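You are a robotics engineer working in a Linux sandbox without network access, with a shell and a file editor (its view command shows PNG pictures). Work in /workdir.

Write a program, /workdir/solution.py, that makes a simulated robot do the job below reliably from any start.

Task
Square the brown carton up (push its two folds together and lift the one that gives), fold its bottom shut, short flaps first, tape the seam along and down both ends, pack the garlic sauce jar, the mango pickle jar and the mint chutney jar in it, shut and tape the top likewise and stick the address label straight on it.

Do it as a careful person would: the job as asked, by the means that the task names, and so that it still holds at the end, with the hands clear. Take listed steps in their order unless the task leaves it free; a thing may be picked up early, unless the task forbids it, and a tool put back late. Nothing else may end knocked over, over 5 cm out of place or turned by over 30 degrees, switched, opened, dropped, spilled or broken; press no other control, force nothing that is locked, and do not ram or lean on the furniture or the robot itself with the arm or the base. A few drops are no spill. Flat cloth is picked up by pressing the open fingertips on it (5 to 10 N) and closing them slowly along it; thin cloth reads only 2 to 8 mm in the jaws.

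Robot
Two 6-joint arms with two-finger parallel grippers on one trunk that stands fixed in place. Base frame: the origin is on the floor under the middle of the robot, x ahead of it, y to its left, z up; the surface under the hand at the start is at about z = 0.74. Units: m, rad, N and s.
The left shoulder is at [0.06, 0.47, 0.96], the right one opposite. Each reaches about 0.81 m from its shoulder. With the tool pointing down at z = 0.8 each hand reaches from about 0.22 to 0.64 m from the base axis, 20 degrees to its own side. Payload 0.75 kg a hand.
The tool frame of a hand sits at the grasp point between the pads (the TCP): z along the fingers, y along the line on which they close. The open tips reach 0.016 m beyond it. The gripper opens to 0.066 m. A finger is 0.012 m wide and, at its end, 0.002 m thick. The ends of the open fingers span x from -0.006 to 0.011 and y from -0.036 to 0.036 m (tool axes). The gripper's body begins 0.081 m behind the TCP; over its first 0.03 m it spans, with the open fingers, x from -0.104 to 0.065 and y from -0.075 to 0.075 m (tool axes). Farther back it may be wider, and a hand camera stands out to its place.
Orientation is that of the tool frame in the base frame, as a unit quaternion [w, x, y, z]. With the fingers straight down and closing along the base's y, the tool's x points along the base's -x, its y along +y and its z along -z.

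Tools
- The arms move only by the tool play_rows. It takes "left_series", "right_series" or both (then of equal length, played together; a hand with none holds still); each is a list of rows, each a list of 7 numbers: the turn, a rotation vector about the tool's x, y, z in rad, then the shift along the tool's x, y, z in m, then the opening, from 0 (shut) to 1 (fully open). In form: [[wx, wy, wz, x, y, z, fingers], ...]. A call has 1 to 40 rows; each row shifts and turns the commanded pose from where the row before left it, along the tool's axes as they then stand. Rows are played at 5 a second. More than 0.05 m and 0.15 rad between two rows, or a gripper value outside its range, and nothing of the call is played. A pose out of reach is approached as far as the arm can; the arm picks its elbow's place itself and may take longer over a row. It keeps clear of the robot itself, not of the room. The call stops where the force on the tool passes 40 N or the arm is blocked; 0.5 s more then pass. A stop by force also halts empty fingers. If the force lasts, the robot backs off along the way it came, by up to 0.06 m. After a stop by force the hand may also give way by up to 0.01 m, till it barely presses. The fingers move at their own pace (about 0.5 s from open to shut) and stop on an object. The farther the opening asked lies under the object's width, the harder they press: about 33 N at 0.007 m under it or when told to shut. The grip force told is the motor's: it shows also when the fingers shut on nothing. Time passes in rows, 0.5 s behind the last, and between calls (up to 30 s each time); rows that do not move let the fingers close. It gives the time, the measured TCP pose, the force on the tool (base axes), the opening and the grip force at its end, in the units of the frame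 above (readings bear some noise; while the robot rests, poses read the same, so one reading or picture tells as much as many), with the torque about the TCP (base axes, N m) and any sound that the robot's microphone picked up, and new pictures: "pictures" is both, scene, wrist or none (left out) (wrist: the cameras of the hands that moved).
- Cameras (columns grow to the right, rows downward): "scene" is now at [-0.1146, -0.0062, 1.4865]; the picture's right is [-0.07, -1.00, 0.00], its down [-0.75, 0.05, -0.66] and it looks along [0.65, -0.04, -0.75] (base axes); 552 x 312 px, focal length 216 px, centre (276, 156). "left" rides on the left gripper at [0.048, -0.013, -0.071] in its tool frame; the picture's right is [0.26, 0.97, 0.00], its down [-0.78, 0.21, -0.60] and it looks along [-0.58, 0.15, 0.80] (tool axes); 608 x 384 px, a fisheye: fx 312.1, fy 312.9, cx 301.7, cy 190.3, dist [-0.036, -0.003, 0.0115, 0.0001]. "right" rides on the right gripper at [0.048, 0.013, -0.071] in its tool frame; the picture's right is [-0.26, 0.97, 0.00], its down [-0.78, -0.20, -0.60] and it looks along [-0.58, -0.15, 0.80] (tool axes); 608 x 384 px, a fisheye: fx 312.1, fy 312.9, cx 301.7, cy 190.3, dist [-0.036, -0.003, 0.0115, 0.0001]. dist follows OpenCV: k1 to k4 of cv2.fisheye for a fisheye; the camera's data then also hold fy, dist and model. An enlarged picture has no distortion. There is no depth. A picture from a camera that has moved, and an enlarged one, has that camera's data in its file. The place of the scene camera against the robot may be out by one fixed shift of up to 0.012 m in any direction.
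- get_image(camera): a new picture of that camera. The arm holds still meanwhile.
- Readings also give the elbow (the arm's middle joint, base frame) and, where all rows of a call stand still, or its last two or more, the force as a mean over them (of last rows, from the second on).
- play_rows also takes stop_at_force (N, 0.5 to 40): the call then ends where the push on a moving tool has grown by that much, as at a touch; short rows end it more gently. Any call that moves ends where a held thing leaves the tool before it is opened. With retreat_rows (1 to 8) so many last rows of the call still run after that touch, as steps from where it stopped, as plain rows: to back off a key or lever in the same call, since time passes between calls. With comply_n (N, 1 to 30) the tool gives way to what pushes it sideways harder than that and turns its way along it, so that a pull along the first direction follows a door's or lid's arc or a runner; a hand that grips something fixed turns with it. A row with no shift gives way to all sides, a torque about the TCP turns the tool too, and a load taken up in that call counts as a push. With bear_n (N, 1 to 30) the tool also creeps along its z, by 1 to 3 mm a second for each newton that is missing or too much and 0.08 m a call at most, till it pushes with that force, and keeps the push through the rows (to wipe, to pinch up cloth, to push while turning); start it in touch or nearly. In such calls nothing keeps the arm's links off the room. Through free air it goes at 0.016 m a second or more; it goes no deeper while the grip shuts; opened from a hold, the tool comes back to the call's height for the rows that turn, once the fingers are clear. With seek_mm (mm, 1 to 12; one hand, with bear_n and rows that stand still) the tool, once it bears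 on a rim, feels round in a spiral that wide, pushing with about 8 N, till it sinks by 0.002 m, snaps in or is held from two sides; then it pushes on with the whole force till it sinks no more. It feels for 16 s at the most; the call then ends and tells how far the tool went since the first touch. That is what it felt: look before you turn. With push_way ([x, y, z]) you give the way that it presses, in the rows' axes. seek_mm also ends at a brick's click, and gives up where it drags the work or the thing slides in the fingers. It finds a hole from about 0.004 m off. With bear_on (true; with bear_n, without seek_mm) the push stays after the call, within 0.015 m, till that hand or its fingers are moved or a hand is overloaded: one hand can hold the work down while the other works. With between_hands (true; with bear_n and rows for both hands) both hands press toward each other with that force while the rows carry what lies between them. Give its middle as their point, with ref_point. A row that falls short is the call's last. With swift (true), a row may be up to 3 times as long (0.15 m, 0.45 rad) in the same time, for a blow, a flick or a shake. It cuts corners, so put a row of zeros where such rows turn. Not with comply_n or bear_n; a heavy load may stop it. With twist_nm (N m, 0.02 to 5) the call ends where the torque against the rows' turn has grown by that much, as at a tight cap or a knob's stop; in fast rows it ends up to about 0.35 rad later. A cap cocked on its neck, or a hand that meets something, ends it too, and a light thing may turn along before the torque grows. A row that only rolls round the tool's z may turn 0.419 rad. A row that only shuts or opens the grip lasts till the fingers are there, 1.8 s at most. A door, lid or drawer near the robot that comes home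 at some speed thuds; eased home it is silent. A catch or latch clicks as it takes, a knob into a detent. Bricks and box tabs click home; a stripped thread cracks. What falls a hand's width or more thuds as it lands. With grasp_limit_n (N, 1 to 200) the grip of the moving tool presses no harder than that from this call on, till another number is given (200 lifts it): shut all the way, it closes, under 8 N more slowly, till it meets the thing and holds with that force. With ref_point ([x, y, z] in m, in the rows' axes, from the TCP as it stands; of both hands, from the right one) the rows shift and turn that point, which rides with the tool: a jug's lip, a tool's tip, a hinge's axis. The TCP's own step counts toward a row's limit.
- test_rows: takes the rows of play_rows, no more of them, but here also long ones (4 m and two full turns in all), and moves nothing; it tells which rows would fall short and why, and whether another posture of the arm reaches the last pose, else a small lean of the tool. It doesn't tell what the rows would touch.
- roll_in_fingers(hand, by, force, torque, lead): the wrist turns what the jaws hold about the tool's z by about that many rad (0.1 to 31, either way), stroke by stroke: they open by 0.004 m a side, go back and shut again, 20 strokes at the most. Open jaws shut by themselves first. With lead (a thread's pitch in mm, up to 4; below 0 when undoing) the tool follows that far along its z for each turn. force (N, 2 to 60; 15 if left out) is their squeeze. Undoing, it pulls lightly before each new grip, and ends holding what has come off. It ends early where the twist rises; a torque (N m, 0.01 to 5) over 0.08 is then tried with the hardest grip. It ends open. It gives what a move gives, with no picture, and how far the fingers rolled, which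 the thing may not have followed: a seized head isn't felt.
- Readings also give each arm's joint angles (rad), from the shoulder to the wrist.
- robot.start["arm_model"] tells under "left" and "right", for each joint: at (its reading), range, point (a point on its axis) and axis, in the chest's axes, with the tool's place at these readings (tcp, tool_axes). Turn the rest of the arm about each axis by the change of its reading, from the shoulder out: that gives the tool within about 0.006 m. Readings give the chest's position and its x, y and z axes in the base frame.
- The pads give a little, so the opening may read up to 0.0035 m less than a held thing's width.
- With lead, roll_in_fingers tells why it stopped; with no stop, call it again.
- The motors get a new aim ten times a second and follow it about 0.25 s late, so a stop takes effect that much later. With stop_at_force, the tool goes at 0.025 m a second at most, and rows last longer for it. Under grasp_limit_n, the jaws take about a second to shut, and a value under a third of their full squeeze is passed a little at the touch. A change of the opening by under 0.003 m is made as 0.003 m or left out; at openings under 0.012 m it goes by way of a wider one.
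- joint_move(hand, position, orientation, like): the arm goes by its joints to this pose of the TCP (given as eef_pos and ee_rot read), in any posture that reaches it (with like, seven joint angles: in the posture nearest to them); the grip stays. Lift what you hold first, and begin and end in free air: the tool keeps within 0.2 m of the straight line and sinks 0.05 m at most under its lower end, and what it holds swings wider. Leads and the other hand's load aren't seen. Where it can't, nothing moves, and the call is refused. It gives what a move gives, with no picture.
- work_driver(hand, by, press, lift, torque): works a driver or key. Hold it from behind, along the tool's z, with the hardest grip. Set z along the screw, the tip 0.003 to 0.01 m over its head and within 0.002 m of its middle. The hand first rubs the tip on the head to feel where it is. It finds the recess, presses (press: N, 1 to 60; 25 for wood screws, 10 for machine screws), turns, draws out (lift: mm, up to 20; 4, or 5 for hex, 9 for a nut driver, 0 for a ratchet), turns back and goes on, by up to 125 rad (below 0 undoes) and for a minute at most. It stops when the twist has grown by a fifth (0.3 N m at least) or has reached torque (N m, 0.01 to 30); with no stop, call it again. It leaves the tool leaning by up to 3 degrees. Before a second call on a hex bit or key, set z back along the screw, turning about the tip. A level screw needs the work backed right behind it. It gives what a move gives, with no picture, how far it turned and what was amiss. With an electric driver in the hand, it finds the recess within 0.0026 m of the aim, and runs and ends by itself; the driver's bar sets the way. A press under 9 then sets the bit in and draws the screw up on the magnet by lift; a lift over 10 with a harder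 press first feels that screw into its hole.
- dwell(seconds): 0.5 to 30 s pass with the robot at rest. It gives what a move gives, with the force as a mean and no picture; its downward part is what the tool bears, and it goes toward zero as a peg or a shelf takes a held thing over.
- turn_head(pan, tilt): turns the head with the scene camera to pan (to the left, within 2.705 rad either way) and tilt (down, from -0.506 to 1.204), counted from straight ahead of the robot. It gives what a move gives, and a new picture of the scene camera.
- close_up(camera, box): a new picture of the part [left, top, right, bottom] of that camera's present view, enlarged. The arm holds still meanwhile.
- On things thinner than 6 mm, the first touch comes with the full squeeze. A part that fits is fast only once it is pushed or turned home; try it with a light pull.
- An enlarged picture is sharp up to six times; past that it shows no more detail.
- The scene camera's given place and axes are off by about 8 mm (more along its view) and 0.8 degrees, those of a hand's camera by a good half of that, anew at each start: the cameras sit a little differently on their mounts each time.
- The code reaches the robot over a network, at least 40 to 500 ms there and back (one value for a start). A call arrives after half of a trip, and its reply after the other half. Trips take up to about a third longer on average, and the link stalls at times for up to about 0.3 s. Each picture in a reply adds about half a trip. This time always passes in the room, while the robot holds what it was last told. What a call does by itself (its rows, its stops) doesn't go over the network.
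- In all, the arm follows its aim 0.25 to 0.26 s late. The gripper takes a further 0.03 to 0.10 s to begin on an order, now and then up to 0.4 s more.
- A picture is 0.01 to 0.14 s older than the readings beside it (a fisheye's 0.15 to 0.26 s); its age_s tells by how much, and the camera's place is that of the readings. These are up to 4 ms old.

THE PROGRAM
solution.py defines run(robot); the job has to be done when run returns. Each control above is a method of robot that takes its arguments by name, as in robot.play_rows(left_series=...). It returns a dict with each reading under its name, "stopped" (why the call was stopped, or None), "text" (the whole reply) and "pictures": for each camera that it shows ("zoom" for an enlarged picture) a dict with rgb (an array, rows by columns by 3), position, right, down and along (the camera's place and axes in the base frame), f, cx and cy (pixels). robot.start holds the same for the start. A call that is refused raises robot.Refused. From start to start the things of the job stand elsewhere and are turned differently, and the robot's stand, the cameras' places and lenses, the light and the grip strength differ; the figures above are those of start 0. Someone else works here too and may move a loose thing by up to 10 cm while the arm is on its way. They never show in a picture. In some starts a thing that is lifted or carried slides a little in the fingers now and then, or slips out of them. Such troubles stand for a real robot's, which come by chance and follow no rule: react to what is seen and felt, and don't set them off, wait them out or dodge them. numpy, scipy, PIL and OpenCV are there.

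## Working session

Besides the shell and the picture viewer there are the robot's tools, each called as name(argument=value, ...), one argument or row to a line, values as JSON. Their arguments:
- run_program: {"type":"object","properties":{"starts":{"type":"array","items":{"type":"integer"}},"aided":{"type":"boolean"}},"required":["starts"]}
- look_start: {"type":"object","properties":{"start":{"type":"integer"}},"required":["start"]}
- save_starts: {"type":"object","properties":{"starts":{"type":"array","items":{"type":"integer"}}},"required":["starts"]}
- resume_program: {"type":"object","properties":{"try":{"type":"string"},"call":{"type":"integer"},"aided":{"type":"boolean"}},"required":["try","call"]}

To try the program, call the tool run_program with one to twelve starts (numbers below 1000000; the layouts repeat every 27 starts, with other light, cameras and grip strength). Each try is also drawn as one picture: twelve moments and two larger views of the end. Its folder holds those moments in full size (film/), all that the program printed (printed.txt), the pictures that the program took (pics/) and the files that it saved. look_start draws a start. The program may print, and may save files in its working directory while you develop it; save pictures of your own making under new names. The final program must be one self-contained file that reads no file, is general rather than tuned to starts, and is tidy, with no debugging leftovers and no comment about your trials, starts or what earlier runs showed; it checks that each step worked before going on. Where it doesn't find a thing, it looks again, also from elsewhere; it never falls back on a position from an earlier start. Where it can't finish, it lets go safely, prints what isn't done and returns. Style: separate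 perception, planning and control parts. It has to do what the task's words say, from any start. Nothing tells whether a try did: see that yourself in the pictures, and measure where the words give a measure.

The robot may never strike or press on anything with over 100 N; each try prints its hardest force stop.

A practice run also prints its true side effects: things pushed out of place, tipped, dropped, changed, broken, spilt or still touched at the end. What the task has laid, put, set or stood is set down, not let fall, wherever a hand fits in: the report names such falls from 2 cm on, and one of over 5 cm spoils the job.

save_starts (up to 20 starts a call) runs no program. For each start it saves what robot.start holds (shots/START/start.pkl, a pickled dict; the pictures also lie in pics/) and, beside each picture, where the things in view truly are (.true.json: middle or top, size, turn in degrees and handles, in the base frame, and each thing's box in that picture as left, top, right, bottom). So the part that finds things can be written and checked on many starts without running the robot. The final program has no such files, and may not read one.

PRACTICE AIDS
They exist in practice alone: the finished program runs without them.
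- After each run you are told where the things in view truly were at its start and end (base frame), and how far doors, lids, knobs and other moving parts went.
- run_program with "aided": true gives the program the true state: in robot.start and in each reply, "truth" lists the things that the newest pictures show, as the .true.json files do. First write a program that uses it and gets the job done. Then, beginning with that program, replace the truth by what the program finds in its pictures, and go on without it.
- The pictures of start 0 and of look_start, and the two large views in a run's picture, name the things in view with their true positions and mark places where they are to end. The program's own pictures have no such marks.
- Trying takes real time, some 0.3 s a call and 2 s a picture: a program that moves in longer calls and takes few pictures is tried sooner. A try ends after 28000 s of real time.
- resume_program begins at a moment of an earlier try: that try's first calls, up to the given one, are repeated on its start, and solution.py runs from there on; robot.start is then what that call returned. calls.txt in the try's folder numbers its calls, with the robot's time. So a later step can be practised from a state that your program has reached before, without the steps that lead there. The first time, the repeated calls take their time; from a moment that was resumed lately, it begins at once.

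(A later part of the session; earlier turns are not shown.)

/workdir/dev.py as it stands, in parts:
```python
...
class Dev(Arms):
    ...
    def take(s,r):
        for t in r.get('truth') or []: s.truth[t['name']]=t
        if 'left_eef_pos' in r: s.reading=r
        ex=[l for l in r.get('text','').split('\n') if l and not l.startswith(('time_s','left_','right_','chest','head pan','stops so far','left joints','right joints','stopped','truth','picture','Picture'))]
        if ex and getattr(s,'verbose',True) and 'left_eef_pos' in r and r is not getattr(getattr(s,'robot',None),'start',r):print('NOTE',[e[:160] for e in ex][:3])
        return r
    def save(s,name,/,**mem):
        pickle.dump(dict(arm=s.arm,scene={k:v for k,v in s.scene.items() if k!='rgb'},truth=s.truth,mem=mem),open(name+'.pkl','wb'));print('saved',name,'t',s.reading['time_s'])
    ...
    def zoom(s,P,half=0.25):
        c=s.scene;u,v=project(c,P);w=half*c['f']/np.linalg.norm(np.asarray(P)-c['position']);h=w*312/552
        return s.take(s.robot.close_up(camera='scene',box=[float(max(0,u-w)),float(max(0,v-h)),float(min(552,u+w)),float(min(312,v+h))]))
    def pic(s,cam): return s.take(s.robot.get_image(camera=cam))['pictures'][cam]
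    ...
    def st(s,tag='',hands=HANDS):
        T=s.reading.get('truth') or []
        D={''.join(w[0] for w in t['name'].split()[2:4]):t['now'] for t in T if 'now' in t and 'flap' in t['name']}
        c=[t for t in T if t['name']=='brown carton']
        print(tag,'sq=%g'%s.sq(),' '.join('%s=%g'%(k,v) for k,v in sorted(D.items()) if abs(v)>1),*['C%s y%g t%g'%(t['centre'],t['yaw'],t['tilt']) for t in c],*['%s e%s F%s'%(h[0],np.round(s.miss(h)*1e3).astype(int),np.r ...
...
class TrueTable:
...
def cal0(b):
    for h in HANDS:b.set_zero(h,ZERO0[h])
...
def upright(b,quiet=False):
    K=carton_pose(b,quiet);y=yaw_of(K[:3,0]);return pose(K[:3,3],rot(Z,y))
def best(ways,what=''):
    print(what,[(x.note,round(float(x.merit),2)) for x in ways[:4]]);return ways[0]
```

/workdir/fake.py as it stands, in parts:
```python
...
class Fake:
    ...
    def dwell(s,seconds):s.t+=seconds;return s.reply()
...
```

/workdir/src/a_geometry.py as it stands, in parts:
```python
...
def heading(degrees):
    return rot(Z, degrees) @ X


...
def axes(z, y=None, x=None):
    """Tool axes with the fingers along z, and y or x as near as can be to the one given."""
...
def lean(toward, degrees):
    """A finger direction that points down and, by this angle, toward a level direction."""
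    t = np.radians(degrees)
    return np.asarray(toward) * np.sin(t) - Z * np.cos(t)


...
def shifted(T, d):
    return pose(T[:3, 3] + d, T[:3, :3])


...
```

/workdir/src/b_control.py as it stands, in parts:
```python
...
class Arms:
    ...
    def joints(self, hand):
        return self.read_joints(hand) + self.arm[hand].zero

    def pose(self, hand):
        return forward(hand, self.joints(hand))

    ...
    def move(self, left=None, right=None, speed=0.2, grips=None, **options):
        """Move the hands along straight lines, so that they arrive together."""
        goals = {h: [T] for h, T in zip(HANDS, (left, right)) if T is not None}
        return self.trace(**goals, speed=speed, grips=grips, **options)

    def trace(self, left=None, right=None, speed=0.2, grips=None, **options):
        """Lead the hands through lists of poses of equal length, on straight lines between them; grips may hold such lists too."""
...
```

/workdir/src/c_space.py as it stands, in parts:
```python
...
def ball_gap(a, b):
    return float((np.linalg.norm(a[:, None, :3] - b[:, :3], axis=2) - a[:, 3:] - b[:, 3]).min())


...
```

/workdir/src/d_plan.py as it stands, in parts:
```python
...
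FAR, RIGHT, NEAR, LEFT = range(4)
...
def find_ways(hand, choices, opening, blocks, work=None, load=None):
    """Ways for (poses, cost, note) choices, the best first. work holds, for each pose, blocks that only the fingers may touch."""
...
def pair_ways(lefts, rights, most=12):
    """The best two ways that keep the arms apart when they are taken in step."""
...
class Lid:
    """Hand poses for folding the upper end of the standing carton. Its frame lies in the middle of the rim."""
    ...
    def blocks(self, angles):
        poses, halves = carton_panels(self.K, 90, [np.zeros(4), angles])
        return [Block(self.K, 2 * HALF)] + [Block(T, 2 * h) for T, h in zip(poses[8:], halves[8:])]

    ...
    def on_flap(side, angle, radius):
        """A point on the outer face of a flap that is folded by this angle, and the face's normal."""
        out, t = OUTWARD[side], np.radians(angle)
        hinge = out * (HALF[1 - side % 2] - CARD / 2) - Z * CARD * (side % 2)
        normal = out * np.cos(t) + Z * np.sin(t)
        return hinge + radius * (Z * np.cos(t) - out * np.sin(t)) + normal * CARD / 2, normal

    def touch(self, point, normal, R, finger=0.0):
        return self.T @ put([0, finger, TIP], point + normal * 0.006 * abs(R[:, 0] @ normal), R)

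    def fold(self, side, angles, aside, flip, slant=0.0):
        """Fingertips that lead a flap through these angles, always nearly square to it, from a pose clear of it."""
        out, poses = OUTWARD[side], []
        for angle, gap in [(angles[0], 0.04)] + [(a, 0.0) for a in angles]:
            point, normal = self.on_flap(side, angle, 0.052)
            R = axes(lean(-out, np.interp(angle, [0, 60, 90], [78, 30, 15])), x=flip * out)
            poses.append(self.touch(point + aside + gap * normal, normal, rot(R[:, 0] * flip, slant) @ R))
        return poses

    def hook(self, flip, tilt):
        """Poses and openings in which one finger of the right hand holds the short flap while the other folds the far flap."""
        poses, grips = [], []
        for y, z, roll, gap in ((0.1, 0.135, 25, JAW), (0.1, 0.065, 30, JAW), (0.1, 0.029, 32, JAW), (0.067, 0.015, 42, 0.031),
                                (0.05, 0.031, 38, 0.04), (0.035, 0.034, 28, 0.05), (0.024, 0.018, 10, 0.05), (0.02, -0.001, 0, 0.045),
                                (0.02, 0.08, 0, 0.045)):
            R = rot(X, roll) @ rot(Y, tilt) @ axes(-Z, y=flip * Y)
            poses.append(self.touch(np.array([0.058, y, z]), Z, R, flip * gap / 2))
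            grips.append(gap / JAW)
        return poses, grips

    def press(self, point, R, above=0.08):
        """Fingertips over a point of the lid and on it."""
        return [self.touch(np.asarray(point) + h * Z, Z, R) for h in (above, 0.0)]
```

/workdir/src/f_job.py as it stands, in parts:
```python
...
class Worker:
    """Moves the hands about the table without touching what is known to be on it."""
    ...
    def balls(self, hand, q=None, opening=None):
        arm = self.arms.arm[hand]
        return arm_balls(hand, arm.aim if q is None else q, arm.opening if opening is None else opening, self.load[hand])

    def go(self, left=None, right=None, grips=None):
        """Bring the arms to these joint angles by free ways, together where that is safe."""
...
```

resume_program(
  try="042_start0",
  call=70,
  aided=true,
)

```text
start 0: the program ran to its end; ended at 155 s after 29 calls; force stops 0; side effects: carton left bottom is still touched; carton back bottom is still touched; carton right bottom is still touched; carton front bottom is still touched; picture: runs/049_start0/film.png
truly, at the start (base frame, m): brown carton middle [0.442, -0.068, 0.742], turned -69.0 degrees; garlic sauce jar middle [0.42, 0.348, 0.782], turned -90.0 degrees; brown carton inside top [0.401, -0.085, 0.813], turned -69.0 degrees; mango pickle jar middle [0.42, 0.268, 0.782], turned -90.0 degrees; mint chutney jar middle [0.42, 0.188, 0.782], turned -90.0 degrees; address label middle [0.56, 0.224, 0.815], turned -101.0 degrees; brown carton left bottom flap middle [0.353, -0.066, 0.748], turned to 0.0 degrees (shut 90.0, open 0.0); brown carton front bottom flap middle [0.362, -0.1, 0.742], turned to 0.0 degrees (shut 90.0, open 0.0); brown carton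 left wall middle [0.429, -0.036, 0.748], turned to 2.0 degrees (shut 90.0, open 0.0); brown carton left top flap middle [0.506, -0.006, 0.748], turned to 0.0 degrees (shut 90.0, open 0.0); brown carton front top flap middle [0.523, -0.037, 0.742], turned to 0.0 degrees (shut 90.0, open 0.0); brown carton back bottom flap middle [0.413, -0.23, 0.751], turned to 0.0 degrees (shut 90.0, open 0.0); brown carton back wall middle [0.493, -0.199, 0.751], turned to 178.0 degrees (shut 90.0, open 0.0); preserves board middle [0.42, 0.268, 0.744], turned -90.0 degrees; brown carton back top flap middle [0.574, -0.167, 0.751], turned to 0.0 degrees (shut 90.0, open 0.0); label feeder middle [0.592, 0.217, 0.777], turned -101.0 degrees
truly, at the end (base frame, m): brown carton middle [0.305, -0.086, 0.861], turned -92.0 degrees; garlic sauce jar middle [0.42, 0.348, 0.782], turned -90.0 degrees; brown carton inside top [0.376, -0.088, 0.906], turned -92.0 degrees; mango pickle jar middle [0.42, 0.268, 0.782], turned -90.0 degrees; mint chutney jar middle [0.42, 0.188, 0.782], turned -90.0 degrees; address label middle [0.56, 0.224, 0.815], turned -101.0 degrees; brown carton left bottom flap middle [0.38, -0.013, 0.9], turned to 102.8 degrees (shut 90.0, open 0.0); brown carton right bottom flap middle [0.373, -0.156, 0.911], turned to 85.7 degrees (shut 90.0, open 0.0); brown carton back bottom flap middle [0.446, -0.084, 0.948], turned to 2.8 degrees (shut 90.0, open 0.0); brown carton left wall middle [0.38, 0.022, 0.861], turned to 92.5 degrees (shut 90.0, open 0.0); brown carton front bottom flap middle [0.306, -0.086, 0.947], turned to 3.2 degrees (shut 90.0, open 0.0); brown carton back wall middle [0.448, -0.084, 0.861], turned to 87.5 degrees (shut 90.0, open 0.0); brown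 carton right wall middle [0.373, -0.191, 0.861], turned to 92.5 degrees (shut 90.0, open 0.0); brown carton left top flap middle [0.38, 0.022, 0.779], turned to 0.0 degrees (shut 90.0, open 0.0); brown carton front top flap middle [0.31, -0.086, 0.775], turned to 7.8 degrees (shut 90.0, open 0.0); brown carton right top flap middle [0.374, -0.192, 0.779], turned to -0.0 degrees (shut 90.0, open 0.0)
truly, parts that move: brown carton left bottom flap turns from 90 (shut) to 0 (open) degrees: 0 at the start, 0 to 103.2 on the way, 102.8 at the end; brown carton front bottom flap turns from 90 (shut) to 0 (open) degrees: 0 at the start, 0 to 3.2 on the way, 3.2 at the end; brown carton left wall turns from 90 (shut) to 0 (open) degrees: 2 at the start, 2 to 92.5 on the way, 92.5 at the end; brown carton left top flap turns from 90 (shut) to 0 (open) degrees: 0 at the start, 0 to 0 on the way, 0 at the end; brown carton front top flap turns from 90 (shut) to 0 (open) degrees: 0 at the start, 0 to 7.9 on the way, 7.8 at the end; brown carton back bottom flap turns from 90 (shut) to 0 (open) degrees: 0 at the start, -1.2 to 15 on the way, 2.8 at the end; brown carton back wall turns from 90 (shut) to 0 (open) degrees: 178 at the start, 87.5 to 178 on the way, 87.5 at the end; brown carton back top flap turns from 90 (shut) to 0 (open) degrees: 0 at the start, -1.1 to 0 on the way, -1.1 at the end
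shorts sq=88.7 bb=-1.2 ft=2.7 lb=97.1 rb=97.7 C[0.336, -0.085, 0.861] y-79 t90 l e[-1  0  2] F[-1  2  7] r e[4 0 3] F[4 0 9]
K [ 0.4065 -0.0727  0.8613] yaw -78.9 z [-0.     -0.0003 -1.    ] n 11 res 0.0042
hook [((-1, 55), 1.0), ((1, 55), 0.98), ((-1, 45), 0.84), ((1, 45), 0.84)]
[0.085, 0.1, 0.107, 0.105, 0.104, 0.097, 0.102, 0.109, 0.075]
1 sq=88.7 bb=-1.2 ft=2.8 lb=101.1 rb=54.3 C[0.335, -0.085, 0.861] y-79 t90 l e[0 0 4] F[ 2 -1 11] r e[ 4 -2  1] F[4 2 5]
2 sq=88.6 bb=-1.2 ft=2.7 lb=101 rb=94.7 C[0.335, -0.085, 0.861] y-79 t90 l e[0 0 4] F[ 1  0 10] r e[3 1 4] F[4 1 8]
3 sq=89.8 bb=15 ft=4.6 lb=101 rb=82.3 C[0.329, -0.087, 0.861] y-81 t90 l e[-4 -3  4] F[-1  0  9] r e[ 9  0 14] F[16  6  2]
4 sq=92.5 bb=6.7 fb=2.3 ft=4.1 lb=102.8 rb=86 C[0.317, -0.088, 0.861] y-87 t89 l e[-4 -3  4] F[-4  2  8] r e[ 7 -5  2] F[15  5 -4]
5 sq=92.5 bb=9.7 fb=2.9 ft=4.4 lb=103.2 rb=85.9 C[0.315, -0.088, 0.861] y-88 t89 l e[-5 -4  4] F[-3  2  9] r e[ 6 -4  0] F[ 2  0 -8]
6 sq=92.5 bb=7 fb=2.5 ft=7 lb=102.3 rb=85.8 C[0.31, -0.087, 0.861] y-90 t90 l e[-5 -4  3] F[-3  1  8] r e[11 -5  8] F[-5 -4  5]
7 sq=92.5 bb=2.9 bt=-1.1 fb=3.2 ft=7.9 lb=102.8 rb=85.7 C[0.305, -0.086, 0.861] y-92 t90 l e[-5 -4  3] F[-4  2  9] r e[11 -5  6] F[-9 -6  4]
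end sq=92.5 bb=2.8 fb=3.2 ft=7.8 lb=102.8 rb=85.7 C[0.305, -0.086, 0.861] y-92 t90 l e[-5 -4  3] F[-2  1  8] r e[11 -5  7] F[-8 -6  5]
saved far t 154.9
```

```bash
cd /workdir; python3 - <<'P'
import glob,cv2,numpy as np
fs=sorted(glob.glob('runs/049_start0/pics/*right.png'))[1:]
print(fs)
ims=[cv2.imread(f)[::-1,::-1] for f in fs[:4]]
ims=[np.clip(255*(i/255.)**0.6,0,255).astype(np.uint8) for i in ims]
cv2.imwrite('tmp/m.png',np.vstack([np.hstack(ims[:2]),np.hstack(ims[2:4])]))
P
```

```text
['runs/049_start0/pics/110_right.png', 'runs/049_start0/pics/113_right.png', 'runs/049_start0/pics/116_right.png', 'runs/049_start0/pics/120_right.png', 'runs/049_start0/pics/123_right.png']
```

View /workdir/tmp/m.png

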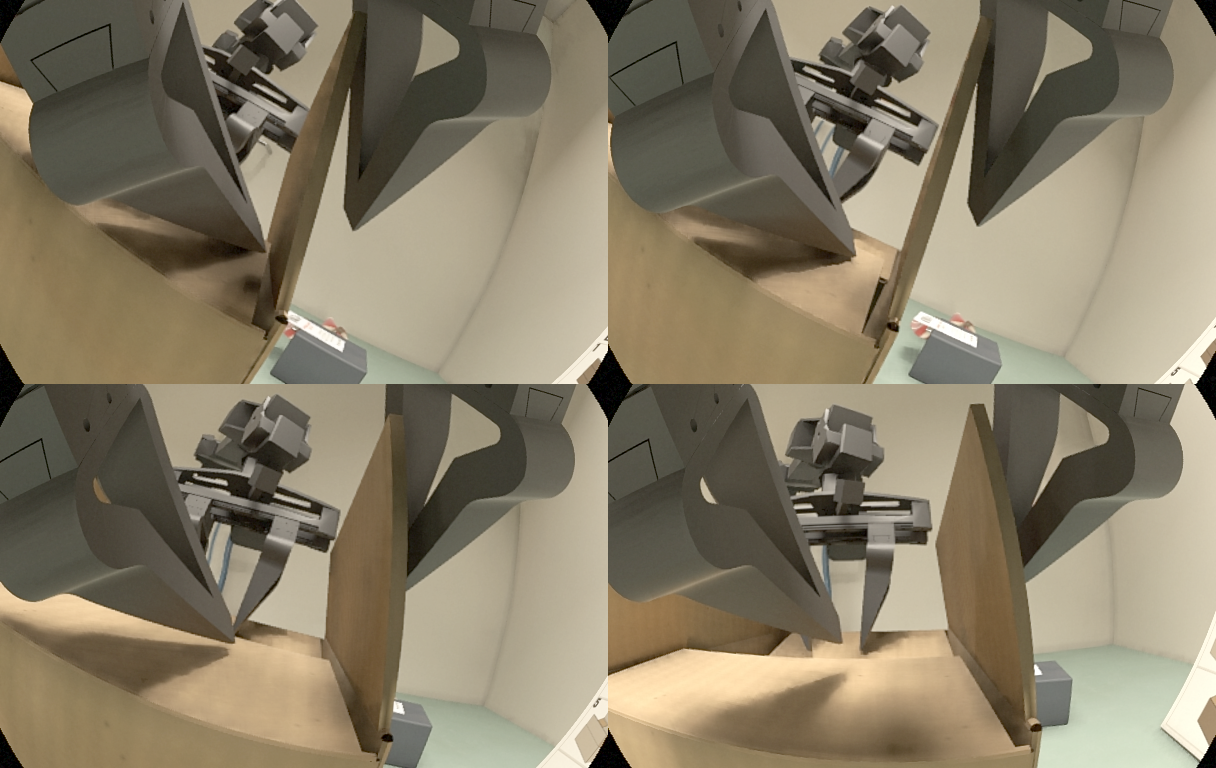

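```bash
cd /workdir
python3 - <<'P'
s=open('src/d_plan.py').read()
old=s[s.index("    def hook(self"):s.index("    def press(self")]
new='''    def hook(self, flip, tilt):
        """Poses and openings in which one finger of the right hand holds the short flap while the other folds the far flap."""
        poses, grips = [], []
        for z, roll, gap in ((0.1, 25, JAW), (0.03, 28, JAW), (-0.01, 30, JAW), (-0.01, 40, 0.06), (-0.01, 48, 0.052),
                             (-0.008, 56, 0.042), (-0.005, 62, 0.03), (-0.003, 65, 0.02)):
            R = rot(X, roll) @ rot(Y, tilt) @ axes(-Z, y=flip * Y)
            poses.append(self.touch(np.array([0.058, 0.043, z]), Z, R, -flip * gap / 2))
            grips.append(gap / JAW)
        return poses, grips

'''
s=s.replace(old,new).replace("def fold(self, side, angles, aside, flip, slant=0.0):","def fold(self, side, angles, aside, flip, slant=0.0, radius=0.052):").replace("self.on_flap(side, angle, 0.052)","self.on_flap(side, angle, radius)")
open('src/d_plan.py','w').write(s)
P
cat > solution.py <<'P'
import sys
sys.path.insert(0,'/workdir')
from dev import *
def run(robot):
    b=Dev(robot,'/workdir/runs/042_start0/stood.pkl');cal0(b);tab=TrueTable(b);w=Worker(b,tab)
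    tab.K=K=pose([0.4085,-0.0708,0.861],rot(Z,-80));lid=Lid(K);B=tab.blocks();log=[]
    def rep(t,z=True):
        if z:log.append((b.pic('right'),{h:b.joints(h) for h in HANDS}))
        b.take(robot.dwell(seconds=0.5));b.st(t)
    A=[0,15,30,45,60,75,90,102]
    work=[lid.blocks([0,a,0,a]) for a in [0]+A]
    ways={h:find_ways(h,[(lid.fold(s,A,-0.03*Y,f,radius=0.045),0,f) for f in(1,-1)],0.6,B,work) for h,s in(('left',LEFT),('right',RIGHT))}
    l,r=pair_ways(ways['left'],ways['right'])
    w.go(l.path[0],r.path[0],grips={'left':0.6,'right':0.6})
    b.trace(l.poses[1:],r.poses[1:],speed=0.06);b.zoom(K[:3,3]+0.05*Z,0.22);rep('shorts',False)
    tab.K=K=upright(b);lid=Lid(K)
    b.move(left=shifted(l.poses[-1],-0.011*Z));b.move(right=shifted(r.poses[-1],0.1*Z+0.02*K[:3,0]))
    ways=[]
    for f in(1,-1):
        for t in(45,55):
            P,G=lid.hook(f,t);ways+=find_ways('right',[(P,0,(f,t))],G,B,[lid.blocks([a,s,0,100]) for a,s in zip((0,0,0,8,20,35,50,60),(60,60,90,90,90,90,90,90))])
    r=best(sorted(ways,key=lambda w:-w.merit),'hook');print([round(ball_gap(x,l.balls[-1]),3) for x in r.balls])
    w.go(right=r.path[0],grips={'right':1.0})
    for i in range(1,8):
        b.trace(right=r.poses[i:i+1],grips={'right':r.grips[i:i+1]},speed=0.04);rep(i,i>1)
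    b.zoom(K[:3,3]+0.05*Z,0.22);rep('end',False)
    b.save('far');pickle.dump(log,open('log.pkl','wb'))
P
python3 fake.py 0 runs/042_start0/stood.pkl | grep -v sq=
```

```text
K [ 0.4167 -0.0767  0.8665] yaw -86.0 z [ 0.0958  0.0395 -0.9946] n 12 res 0.0739
hook [((1, 55), 0.58), ((1, 45), 0.23)]
[0.104, 0.115, 0.124, 0.121, 0.121, 0.12, 0.121, 0.121]
saved far t 27.5
dry run ok: t=28 calls=22
```

resume_program(
  try="042_start0",
  call=70,
  aided=true,
)

```text
start 0: the program ran to its end; ended at 151 s after 30 calls; force stops 0; side effects: carton left bottom is still touched; carton back bottom is still touched; carton right bottom is still touched; carton front bottom is still touched; picture: runs/050_start0/film.png
truly, at the start (base frame, m): brown carton middle [0.442, -0.068, 0.742], turned -69.0 degrees; garlic sauce jar middle [0.42, 0.348, 0.782], turned -90.0 degrees; brown carton inside top [0.401, -0.085, 0.813], turned -69.0 degrees; mango pickle jar middle [0.42, 0.268, 0.782], turned -90.0 degrees; mint chutney jar middle [0.42, 0.188, 0.782], turned -90.0 degrees; address label middle [0.56, 0.224, 0.815], turned -101.0 degrees; brown carton left bottom flap middle [0.353, -0.066, 0.748], turned to 0.0 degrees (shut 90.0, open 0.0); brown carton front bottom flap middle [0.362, -0.1, 0.742], turned to 0.0 degrees (shut 90.0, open 0.0); brown carton left wall middle [0.429, -0.036, 0.748], turned to 2.0 degrees (shut 90.0, open 0.0); brown carton left top flap middle [0.506, -0.006, 0.748], turned to 0.0 degrees (shut 90.0, open 0.0); brown carton front top flap middle [0.523, -0.037, 0.742], turned to 0.0 degrees (shut 90.0, open 0.0); brown carton back bottom flap middle [0.413, -0.23, 0.751], turned to 0.0 degrees (shut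 90.0, open 0.0); brown carton back wall middle [0.493, -0.199, 0.751], turned to 178.0 degrees (shut 90.0, open 0.0); preserves board middle [0.42, 0.268, 0.744], turned -90.0 degrees; brown carton back top flap middle [0.574, -0.167, 0.751], turned to 0.0 degrees (shut 90.0, open 0.0); label feeder middle [0.592, 0.217, 0.777], turned -101.0 degrees
truly, at the end (base frame, m): brown carton middle [0.336, -0.088, 0.861], turned -79.0 degrees; garlic sauce jar middle [0.42, 0.348, 0.782], turned -90.0 degrees; brown carton inside top [0.407, -0.075, 0.906], turned -79.0 degrees; mango pickle jar middle [0.42, 0.268, 0.782], turned -90.0 degrees; mint chutney jar middle [0.42, 0.188, 0.782], turned -90.0 degrees; address label middle [0.56, 0.224, 0.815], turned -101.0 degrees; brown carton left bottom flap middle [0.395, -0.002, 0.901], turned to 100.9 degrees (shut 90.0, open 0.0); brown carton right bottom flap middle [0.418, -0.143, 0.912], turned to 84.0 degrees (shut 90.0, open 0.0); brown carton back bottom flap middle [0.452, -0.061, 0.938], turned to 44.5 degrees (shut 90.0, open 0.0); brown carton left wall middle [0.387, 0.033, 0.861], turned to 92.1 degrees (shut 90.0, open 0.0); brown carton front bottom flap middle [0.333, -0.089, 0.948], turned to -4.9 degrees (shut 90.0, open 0.0); brown carton right wall middle [0.426, -0.177, 0.861], turned to 92.1 degrees (shut 90.0, open 0.0); brown carton back wall middle [0.477, -0.057, 0.861], turned to 87.9 degrees (shut 90.0, open 0.0); brown carton left top flap middle [0.387, 0.033, 0.779], turned to 0.0 degrees (shut 90.0, open 0.0); brown carton front top flap middle [0.338, -0.088, 0.775], turned to 2.7 degrees (shut 90.0, open 0.0); brown carton right top flap middle [0.426, -0.177, 0.779], turned to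 -0.0 degrees (shut 90.0, open 0.0)
truly, parts that move: brown carton left bottom flap turns from 90 (shut) to 0 (open) degrees: 0 at the start, 0 to 102.2 on the way, 100.9 at the end; brown carton front bottom flap turns from 90 (shut) to 0 (open) degrees: 0 at the start, -5.1 to 0.6 on the way, -4.9 at the end; brown carton left wall turns from 90 (shut) to 0 (open) degrees: 2 at the start, 2 to 92.1 on the way, 92.1 at the end; brown carton left top flap turns from 90 (shut) to 0 (open) degrees: 0 at the start, 0 to 0 on the way, 0 at the end; brown carton front top flap turns from 90 (shut) to 0 (open) degrees: 0 at the start, 0 to 8.5 on the way, 2.7 at the end; brown carton back bottom flap turns from 90 (shut) to 0 (open) degrees: 0 at the start, -1.2 to 45 on the way, 44.5 at the end; brown carton back wall turns from 90 (shut) to 0 (open) degrees: 178 at the start, 87.9 to 178 on the way, 87.9 at the end; brown carton back top flap turns from 90 (shut) to 0 (open) degrees: 0 at the start, -2.4 to 0 on the way, -2.4 at the end
shorts sq=89.2 bb=-1.2 fb=-3.3 ft=2.8 lb=95.5 rb=98 C[0.336, -0.086, 0.861] y-79 t90 l e[1 0 4] F[ 3 -1  9] r e[4 1 3] F[5 0 9]
K [ 0.4065 -0.073   0.8613] yaw -78.9 z [-0.0001 -0.0001 -1.    ] n 11 res 0.0042
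hook [((1, 55), 0.58), ((1, 45), 0.23)]
[0.094, 0.109, 0.119, 0.118, 0.117, 0.118, 0.12, 0.121]
1 sq=89.2 bb=-1.2 fb=-3.2 ft=3.9 lb=101.8 rb=54.6 C[0.334, -0.087, 0.861] y-79 t90 l e[ 0 -3 11] F[ 4 -3 15] r e[ 3 -1  2] F[3 0 6]
2 sq=89 bb=-1.2 fb=-3.4 ft=3.9 lb=101.8 rb=90.9 C[0.334, -0.087, 0.861] y-79 t90 l e[ 0 -3 10] F[ 3 -2 16] r e[4 1 7] F[4 0 9]
3 sq=89 bb=-1.2 fb=-3.4 ft=3.7 lb=101.7 rb=85.6 C[0.335, -0.087, 0.861] y-79 t90 l e[ 0 -3 10] F[ 3 -2 16] r e[ 5  1 12] F[14  5  1]
4 sq=89 bb=7.6 fb=-3.4 ft=3.9 lb=101.7 rb=81.3 C[0.334, -0.087, 0.861] y-79 t90 l e[ 0 -3 10] F[ 1 -2 15] r e[ 7  1 16] F[13  5  3]
5 sq=89.7 bb=13.2 bt=-1.9 fb=-1.9 ft=7.4 lb=101.7 rb=78.1 C[0.33, -0.089, 0.861] y-79 t90 l e[-3 -5 10] F[ 1  0 14] r e[ 7  1 22] F[14  7  4]
6 sq=91 bb=19.8 bt=-2.4 fb=-1.5 ft=8.5 lb=101.8 rb=78.2 C[0.328, -0.09, 0.861] y-80 t90 l e[-3 -5 10] F[ 0 -2 13] r e[ 7  3 28] F[ 6  4 20]
HALTED stopped in row 1 (right hand): the held thing left the tool; the commanded pose is now the measured one
7 sq=92.1 bb=44.5 fb=-4.9 ft=2.7 lb=101 rb=84 C[0.336, -0.088, 0.861] y-79 t90 l e[ 1 -4 11] F[0 0 0] r e[0 0 0] F[-2  0  8]
end sq=92.1 bb=44.5 fb=-4.9 ft=2.7 lb=100.9 rb=84 C[0.336, -0.088, 0.861] y-79 t90 l e[ 1 -4 11] F[0 0 0] r e[0 0 0] F[-2  0  8]
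saved far t 151.0
```

```bash
cd /workdir; python3 - <<'P'
import glob,cv2,numpy as np
fs=sorted(glob.glob('runs/050_start0/pics/*right.png'))[1:]
print(fs)
ims=[cv2.imread(f) for f in fs]
ims=[cv2.resize(np.clip(255*(i/255.)**0.6,0,255).astype(np.uint8),None,fx=0.75,fy=0.75,interpolation=cv2.INTER_AREA) for i in ims]
z=cv2.resize(cv2.imread(sorted(glob.glob('runs/050_start0/pics/*zoom.png'))[-1]),ims[0].shape[1::-1])
ims=ims[:5]+[z]
cv2.imwrite('tmp/m.png',np.vstack([np.hstack(ims[:3]),np.hstack(ims[3:6])]))
P
```

```text
['runs/050_start0/pics/109_right.png', 'runs/050_start0/pics/112_right.png', 'runs/050_start0/pics/116_right.png', 'runs/050_start0/pics/119_right.png', 'runs/050_start0/pics/124_right.png']
```

View /workdir/tmp/m.png

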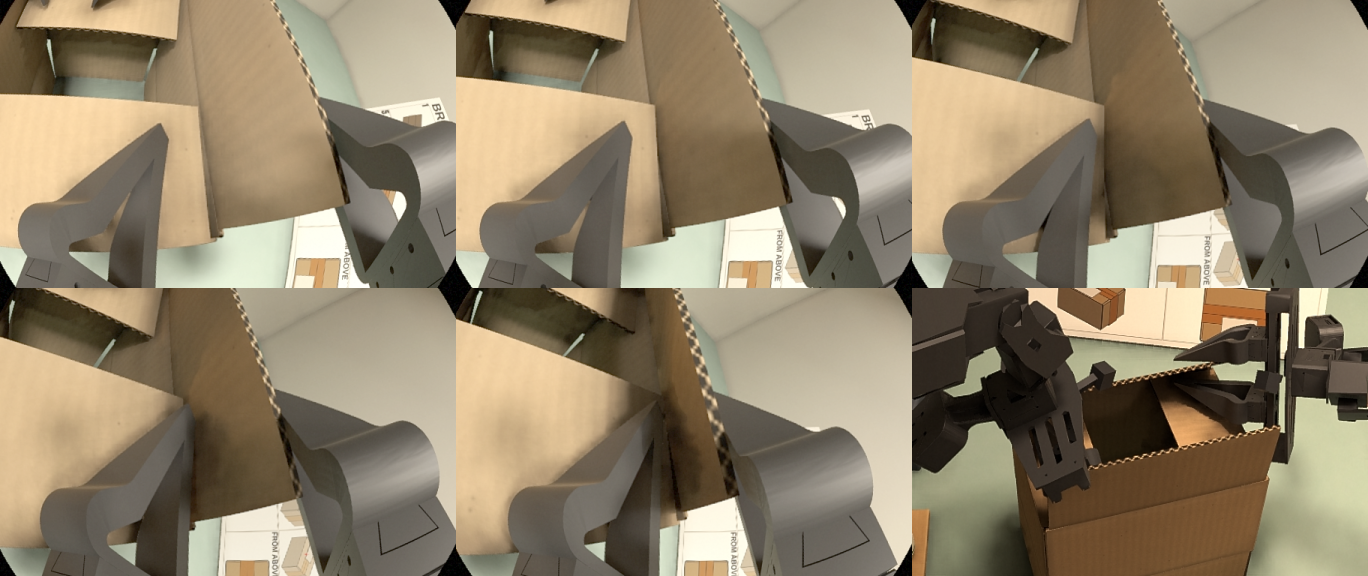

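```bash
cd /workdir
python3 - <<'P'
s=open('src/d_plan.py').read()
old=s[s.index("    def hook(self"):s.index("    def press(self")]
new='''    def hook(self, flip, rise):
        """Poses, openings and the far flap's angles as one finger holds the right flap and the other folds the far one."""
        keys = [((0.034, 0.1), (0.092, 0.127), 14, 0), ((0.034, 0.03), (0.092, 0.057), 14, 0), ((0.034, -0.008), (0.092, 0.019), 14, 0),
                ((0.034, -0.008), (0.082, 0.031), 14, 0)]
        keys += [(inner, self.on_flap(FAR, angle, radius)[0][1:], yaw, angle) for inner, angle, radius, yaw in (
            ((0.034, -0.008), 5, 0.037, 12), ((0.034, -0.008), 25, 0.039, 5), ((0.032, -0.008), 45, 0.04, -5), ((-0.005, 0.005), 60, 0.042, -5),
            ((-0.028, 0.006), 78, 0.044, 0), ((-0.034, 0.004), 95, 0.045, 0))]
        poses, grips = [], []
        for inner, outer, yaw, _ in keys:
            z = lean(-heading(yaw), 90 - rise)
            span = np.r_[0, np.subtract(outer, inner)]
            span[0] = -(span @ z) / z[0]
            gap = min(np.linalg.norm(span), JAW)
            poses.append(self.T @ put([0, -flip * gap / 2, TIP], np.r_[0.064, inner], axes(z, y=flip * span)))
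            grips.append(gap / JAW)
        return poses, grips, [key[3] for key in keys]

'''
s=s.replace(old,new)
open('src/d_plan.py','w').write(s)
s=open('solution.py').read()
old=s[s.index("        for t in(45,55):"):s.index("    r=best(")]
s=s.replace(old,'''        for t in(30,36):
            P,G,TH=lid.hook(f,t);ways+=find_ways('right',[(P,0,(f,t))],G,B,[lid.blocks([a,60 if i<2 else 90,0,100]) for i,a in enumerate(TH)])
''').replace("range(1,8)","range(1,10)").replace("tab.K=K=upright(b);","tab.K=K=pose([0.4065,-0.073,0.861],rot(Z,-79));").replace("rep(i,i>1)","rep(i,i>3)").replace("print([round(ball_gap","print(np.round(r.grips,2),[round(ball_gap")
open('solution.py','w').write(s)
P
python3 fake.py 0 runs/042_start0/stood.pkl | grep -v sq=
```

```text
hook [((-1, 30), 0.93), ((-1, 36), 0.76), ((1, 36), 0.54), ((1, 30), 0.43)]
[1.   1.   1.   1.   1.   0.86 0.68 0.69 0.87 0.93] [0.098, 0.114, 0.125, 0.114, 0.104, 0.1, 0.101, 0.113, 0.119, 0.12]
saved far t 37.9
dry run ok: t=38 calls=26
```

resume_program(
  try="042_start0",
  call=70,
  aided=true,
)

```text
start 0: the program ran to its end; ended at 161 s after 33 calls; force stops 0; side effects: carton back is still touched; carton left bottom is still touched; carton back bottom is still touched; carton right bottom is still touched; carton front bottom is still touched; picture: runs/051_start0/film.png
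truly, at the start (base frame, m): brown carton middle [0.442, -0.068, 0.742], turned -69.0 degrees; garlic sauce jar middle [0.42, 0.348, 0.782], turned -90.0 degrees; brown carton inside top [0.401, -0.085, 0.813], turned -69.0 degrees; mango pickle jar middle [0.42, 0.268, 0.782], turned -90.0 degrees; mint chutney jar middle [0.42, 0.188, 0.782], turned -90.0 degrees; address label middle [0.56, 0.224, 0.815], turned -101.0 degrees; brown carton left bottom flap middle [0.353, -0.066, 0.748], turned to 0.0 degrees (shut 90.0, open 0.0); brown carton front bottom flap middle [0.362, -0.1, 0.742], turned to 0.0 degrees (shut 90.0, open 0.0); brown carton left wall middle [0.429, -0.036, 0.748], turned to 2.0 degrees (shut 90.0, open 0.0); brown carton left top flap middle [0.506, -0.006, 0.748], turned to 0.0 degrees (shut 90.0, open 0.0); brown carton front top flap middle [0.523, -0.037, 0.742], turned to 0.0 degrees (shut 90.0, open 0.0); brown carton back bottom flap middle [0.413, -0.23, 0.751], turned to 0.0 degrees (shut 90.0, open 0.0); brown carton back wall middle [0.493, -0.199, 0.751], turned to 178.0 degrees (shut 90.0, open 0.0); preserves board middle [0.42, 0.268, 0.744], turned -90.0 degrees; brown carton back top flap middle [0.574, -0.167, 0.751], turned to 0.0 degrees (shut 90.0, open 0.0); label feeder middle [0.592, 0.217, 0.777], turned -101.0 degrees
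truly, at the end (base frame, m): brown carton middle [0.31, -0.09, 0.86], turned -87.0 degrees; garlic sauce jar middle [0.42, 0.348, 0.782], turned -90.0 degrees; brown carton inside top [0.381, -0.086, 0.905], turned -87.0 degrees; mango pickle jar middle [0.42, 0.268, 0.782], turned -90.0 degrees; mint chutney jar middle [0.42, 0.188, 0.782], turned -90.0 degrees; address label middle [0.56, 0.224, 0.815], turned -101.0 degrees; brown carton left bottom flap middle [0.38, -0.011, 0.899], turned to 103.2 degrees (shut 90.0, open 0.0); brown carton right bottom flap middle [0.383, -0.155, 0.913], turned to 80.9 degrees (shut 90.0, open 0.0); brown carton left wall middle [0.377, 0.023, 0.861], turned to 92.5 degrees (shut 90.0, open 0.0); brown carton back bottom flap middle [0.447, -0.077, 0.947], turned to 8.8 degrees (shut 90.0, open 0.0); brown carton right wall middle [0.387, -0.19, 0.861], turned to 92.5 degrees (shut 90.0, open 0.0); brown carton front bottom flap middle [0.31, -0.09, 0.946], turned to 1.4 degrees (shut 90.0, open 0.0); brown carton back wall middle [0.453, -0.077, 0.861], turned to 87.5 degrees (shut 90.0, open 0.0); brown carton left top flap middle [0.377, 0.023, 0.778], turned to 0.0 degrees (shut 90.0, open 0.0); brown carton right top flap middle [0.387, -0.19, 0.778], turned to -0.0 degrees (shut 90.0, open 0.0); brown carton front top flap middle [0.318, -0.089, 0.775], turned to 11.3 degrees (shut 90.0, open 0.0)
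truly, parts that move: brown carton left bottom flap turns from 90 (shut) to 0 (open) degrees: 0 at the start, 0 to 103.2 on the way, 103.2 at the end; brown carton front bottom flap turns from 90 (shut) to 0 (open) degrees: 0 at the start, -3.9 to 1.4 on the way, 1.4 at the end; brown carton left wall turns from 90 (shut) to 0 (open) degrees: 2 at the start, 2 to 92.5 on the way, 92.5 at the end; brown carton left top flap turns from 90 (shut) to 0 (open) degrees: 0 at the start, 0 to 0 on the way, 0 at the end; brown carton front top flap turns from 90 (shut) to 0 (open) degrees: 0 at the start, 0 to 11.3 on the way, 11.3 at the end; brown carton back bottom flap turns from 90 (shut) to 0 (open) degrees: 0 at the start, -1.2 to 22.5 on the way, 8.8 at the end; brown carton back wall turns from 90 (shut) to 0 (open) degrees: 178 at the start, 87.4 to 178 on the way, 87.5 at the end; brown carton back top flap turns from 90 (shut) to 0 (open) degrees: 0 at the start, -1 to 0.7 on the way, -1 at the end
shorts sq=88.4 bb=-1.2 fb=-3.9 ft=2.9 lb=97.5 rb=98.2 C[0.336, -0.085, 0.861] y-79 t90 l e[ 0 -1  3] F[ 2 -2  9] r e[5 1 4] F[ 3 -1  9]
hook [((-1, 30), 0.93), ((-1, 36), 0.76), ((1, 36), 0.54), ((1, 30), 0.43)]
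[1.   1.   1.   1.   1.   0.86 0.68 0.69 0.87 0.93] [0.098, 0.114, 0.125, 0.114, 0.104, 0.1, 0.101, 0.113, 0.119, 0.12]
1 sq=88.6 bb=-1.2 fb=-3.5 ft=4 lb=101.8 rb=57.7 C[0.334, -0.086, 0.861] y-79 t90 l e[-1 -3 10] F[ 4 -3 15] r e[ 5 -3  1] F[4 1 6]
2 sq=88.5 bb=-1.2 fb=-3.7 ft=4 lb=101.7 rb=99.8 C[0.334, -0.086, 0.861] y-79 t90 l e[-1 -3 10] F[ 4 -3 15] r e[ 6 -1 10] F[ 4  0 12]
3 sq=88.5 bb=-1.2 fb=-3.8 ft=3.6 lb=101.6 rb=96.9 C[0.335, -0.086, 0.861] y-79 t90 l e[-1 -3 10] F[ 2 -1 14] r e[ 4 -1 11] F[16  5  2]
4 sq=88.4 bb=3.7 fb=-3.8 ft=3.5 lb=101.6 rb=95.6 C[0.335, -0.086, 0.861] y-79 t90 l e[-1 -3 10] F[ 2 -1 14] r e[ 4  0 11] F[16  6  3]
5 sq=87.2 bb=13.5 fb=-3.2 ft=5.5 lb=101.7 rb=94.5 C[0.332, -0.087, 0.861] y-79 t90 l e[-2 -4 10] F[ 1 -1 15] r e[ 6  1 10] F[18  9  2]
6 sq=87.2 bb=22.5 ft=9 lb=102.2 rb=88.4 C[0.325, -0.089, 0.861] y-80 t90 l e[-5 -5 10] F[-4  3 10] r e[ 6  1 12] F[17  8  2]
7 sq=90.8 bb=10.8 ft=9.6 lb=102.7 rb=80.8 C[0.317, -0.089, 0.861] y-85 t90 l e[-5 -5 10] F[-4  3 11] r e[ 8  1 10] F[16  8 -1]
8 sq=92.5 bb=11.7 ft=10.7 lb=102.9 rb=80.7 C[0.312, -0.09, 0.86] y-87 t90 l e[-5 -5 10] F[-5  4 12] r e[ 8 -1  8] F[5 1 8]
9 sq=92.5 bb=8.8 fb=1.4 ft=11.3 lb=103.2 rb=81 C[0.31, -0.09, 0.86] y-87 t90 l e[-6 -6  8] F[-3  2 12] r e[12 -1 10] F[10  3 11]
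end sq=92.5 bb=8.8 fb=1.4 ft=11.3 lb=103.2 rb=80.9 C[0.31, -0.09, 0.86] y-87 t90 l e[-6 -6  8] F[-4  2 12] r e[12  0 11] F[10  2 12]
saved far t 160.6
```

```bash
cd /workdir; python3 - <<'P'
import glob,cv2,numpy as np
fs=sorted(glob.glob('runs/051_start0/pics/*right.png'))[1:]
print(fs)
ims=[cv2.imread(f)[::-1,::-1] for f in fs]
ims=[np.clip(255*(i/255.)**0.6,0,255).astype(np.uint8) for i in ims]
cv2.imwrite('tmp/m.png',np.vstack([np.hstack(ims[:2]),np.hstack(ims[2:4])]))
P
```

```text
['runs/051_start0/pics/114_right.png', 'runs/051_start0/pics/118_right.png', 'runs/051_start0/pics/121_right.png', 'runs/051_start0/pics/124_right.png', 'runs/051_start0/pics/128_right.png']
```

View /workdir/tmp/m.png

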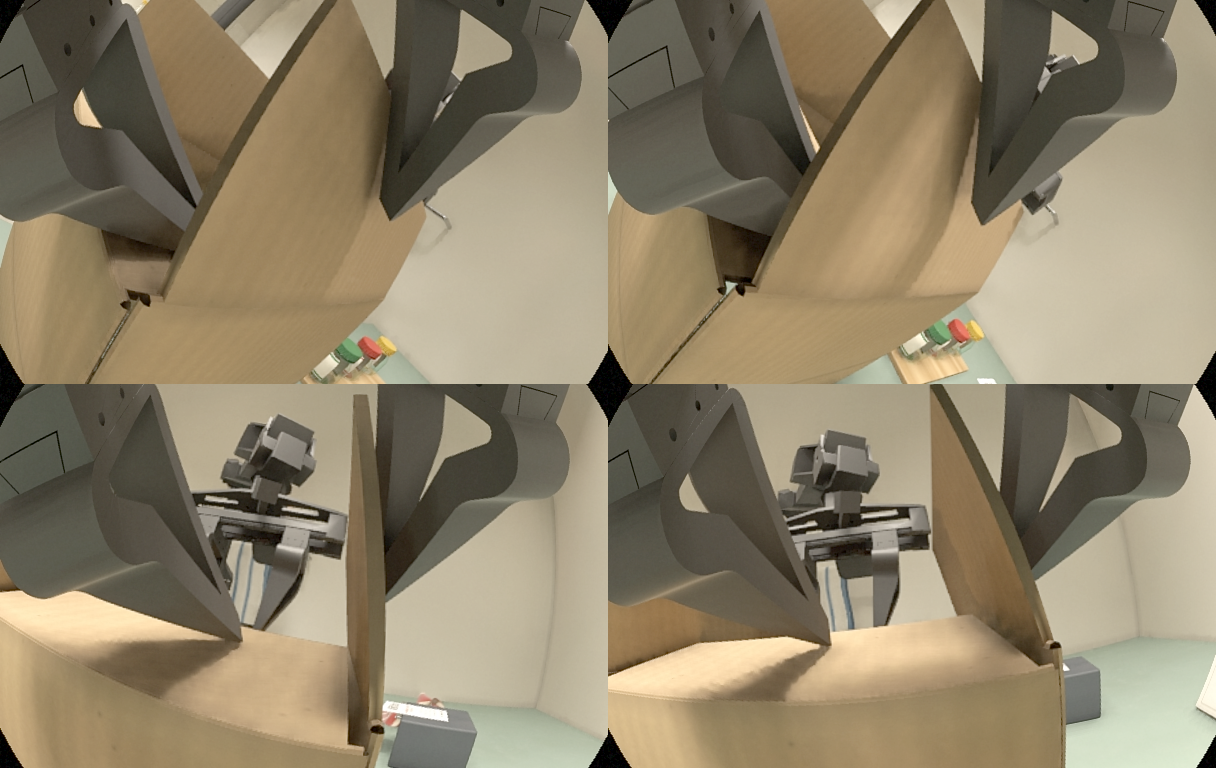

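```bash
cd /workdir
python3 - <<'P'
s=open('src/d_plan.py').read()
s=s.replace("    def press(self",'''    def straddle(self, flip, tilt):
        """Poses and openings in which one finger of the left hand presses the left flap and the other lies against the near wall."""
        R = axes(lean(X, tilt), y=flip * Y)
        keys = ((-0.058, 0.1, JAW), (-0.058, 0.025, JAW), (-0.058, -0.012, JAW), (-0.058, -0.022, 0.05))
        return [self.T @ put([0, flip * gap / 2, TIP], [x, -0.027, z], R) for x, z, gap in keys], [key[2] / JAW for key in keys]

    def press(self''')
open('src/d_plan.py','w').write(s)
P
cat > solution.py <<'P'
import sys
sys.path.insert(0,'/workdir')
from dev import *
def run(robot):
    b=Dev(robot,'/workdir/runs/042_start0/stood.pkl');cal0(b);tab=TrueTable(b);w=Worker(b,tab)
    tab.K=K=pose([0.4085,-0.0708,0.861],rot(Z,-80));lid=Lid(K);B=tab.blocks();log=[]
    def rep(t,z=True):
        if z:log.append((b.pic('right'),{h:b.joints(h) for h in HANDS}))
        b.take(robot.dwell(seconds=0.5));b.st(t)
    A=[0,15,30,45,60,75,90,102]
    work=[lid.blocks([0,a,0,a]) for a in [0]+A]
    ways={h:find_ways(h,[(lid.fold(s,A,0*Y,f),0,f) for f in(1,-1)],0.8,B,work) for h,s in(('left',LEFT),('right',RIGHT))}
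    l,r=pair_ways(ways['left'],ways['right'])
    w.go(l.path[0],r.path[0],grips={'left':0.8,'right':0.8})
    b.trace(l.poses[1:],r.poses[1:],speed=0.06);b.zoom(K[:3,3]+0.05*Z,0.22);rep('shorts',False)
    tab.K=K=pose([0.4065,-0.073,0.861],rot(Z,-79));lid=Lid(K)
    P,G=lid.straddle(1 if l.poses[-1][:3,1]@K[:3,1]>0 else -1,18)
    b.move(left=shifted(l.poses[-1],0.105*Z),right=shifted(r.poses[-1],-0.005*Z))
    b.trace(left=P[:2],grips={'left':G[:2]});b.trace(left=P[2:],grips={'left':G[2:]},speed=0.04);rep('left',False)
    b.move(right=shifted(r.poses[-1],0.1*Z+0.02*K[:3,0]))
    ways=[]
    for f in(1,-1):
        for t in(30,36):
            P,G,TH=lid.hook(f,t);ways+=find_ways('right',[(P,0,(f,t))],G,B,[lid.blocks([a,60 if i<2 else 90,0,100]) for i,a in enumerate(TH)])
    r=best(sorted(ways,key=lambda w:-w.merit),'hook')
    w.go(right=r.path[0],grips={'right':1.0})
    for i in range(1,10):
        b.trace(right=r.poses[i:i+1],grips={'right':r.grips[i:i+1]},speed=0.04);rep(i,i>4)
    b.zoom(K[:3,3]+0.05*Z,0.22);rep('end',False)
    b.save('far');pickle.dump(log,open('log.pkl','wb'))
P
python3 fake.py 0 runs/042_start0/stood.pkl | grep -v sq=
```

```text
hook [((-1, 30), 0.93), ((-1, 36), 0.76), ((1, 36), 0.54), ((1, 30), 0.43)]
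saved far t 43.0
dry run ok: t=43 calls=29
```

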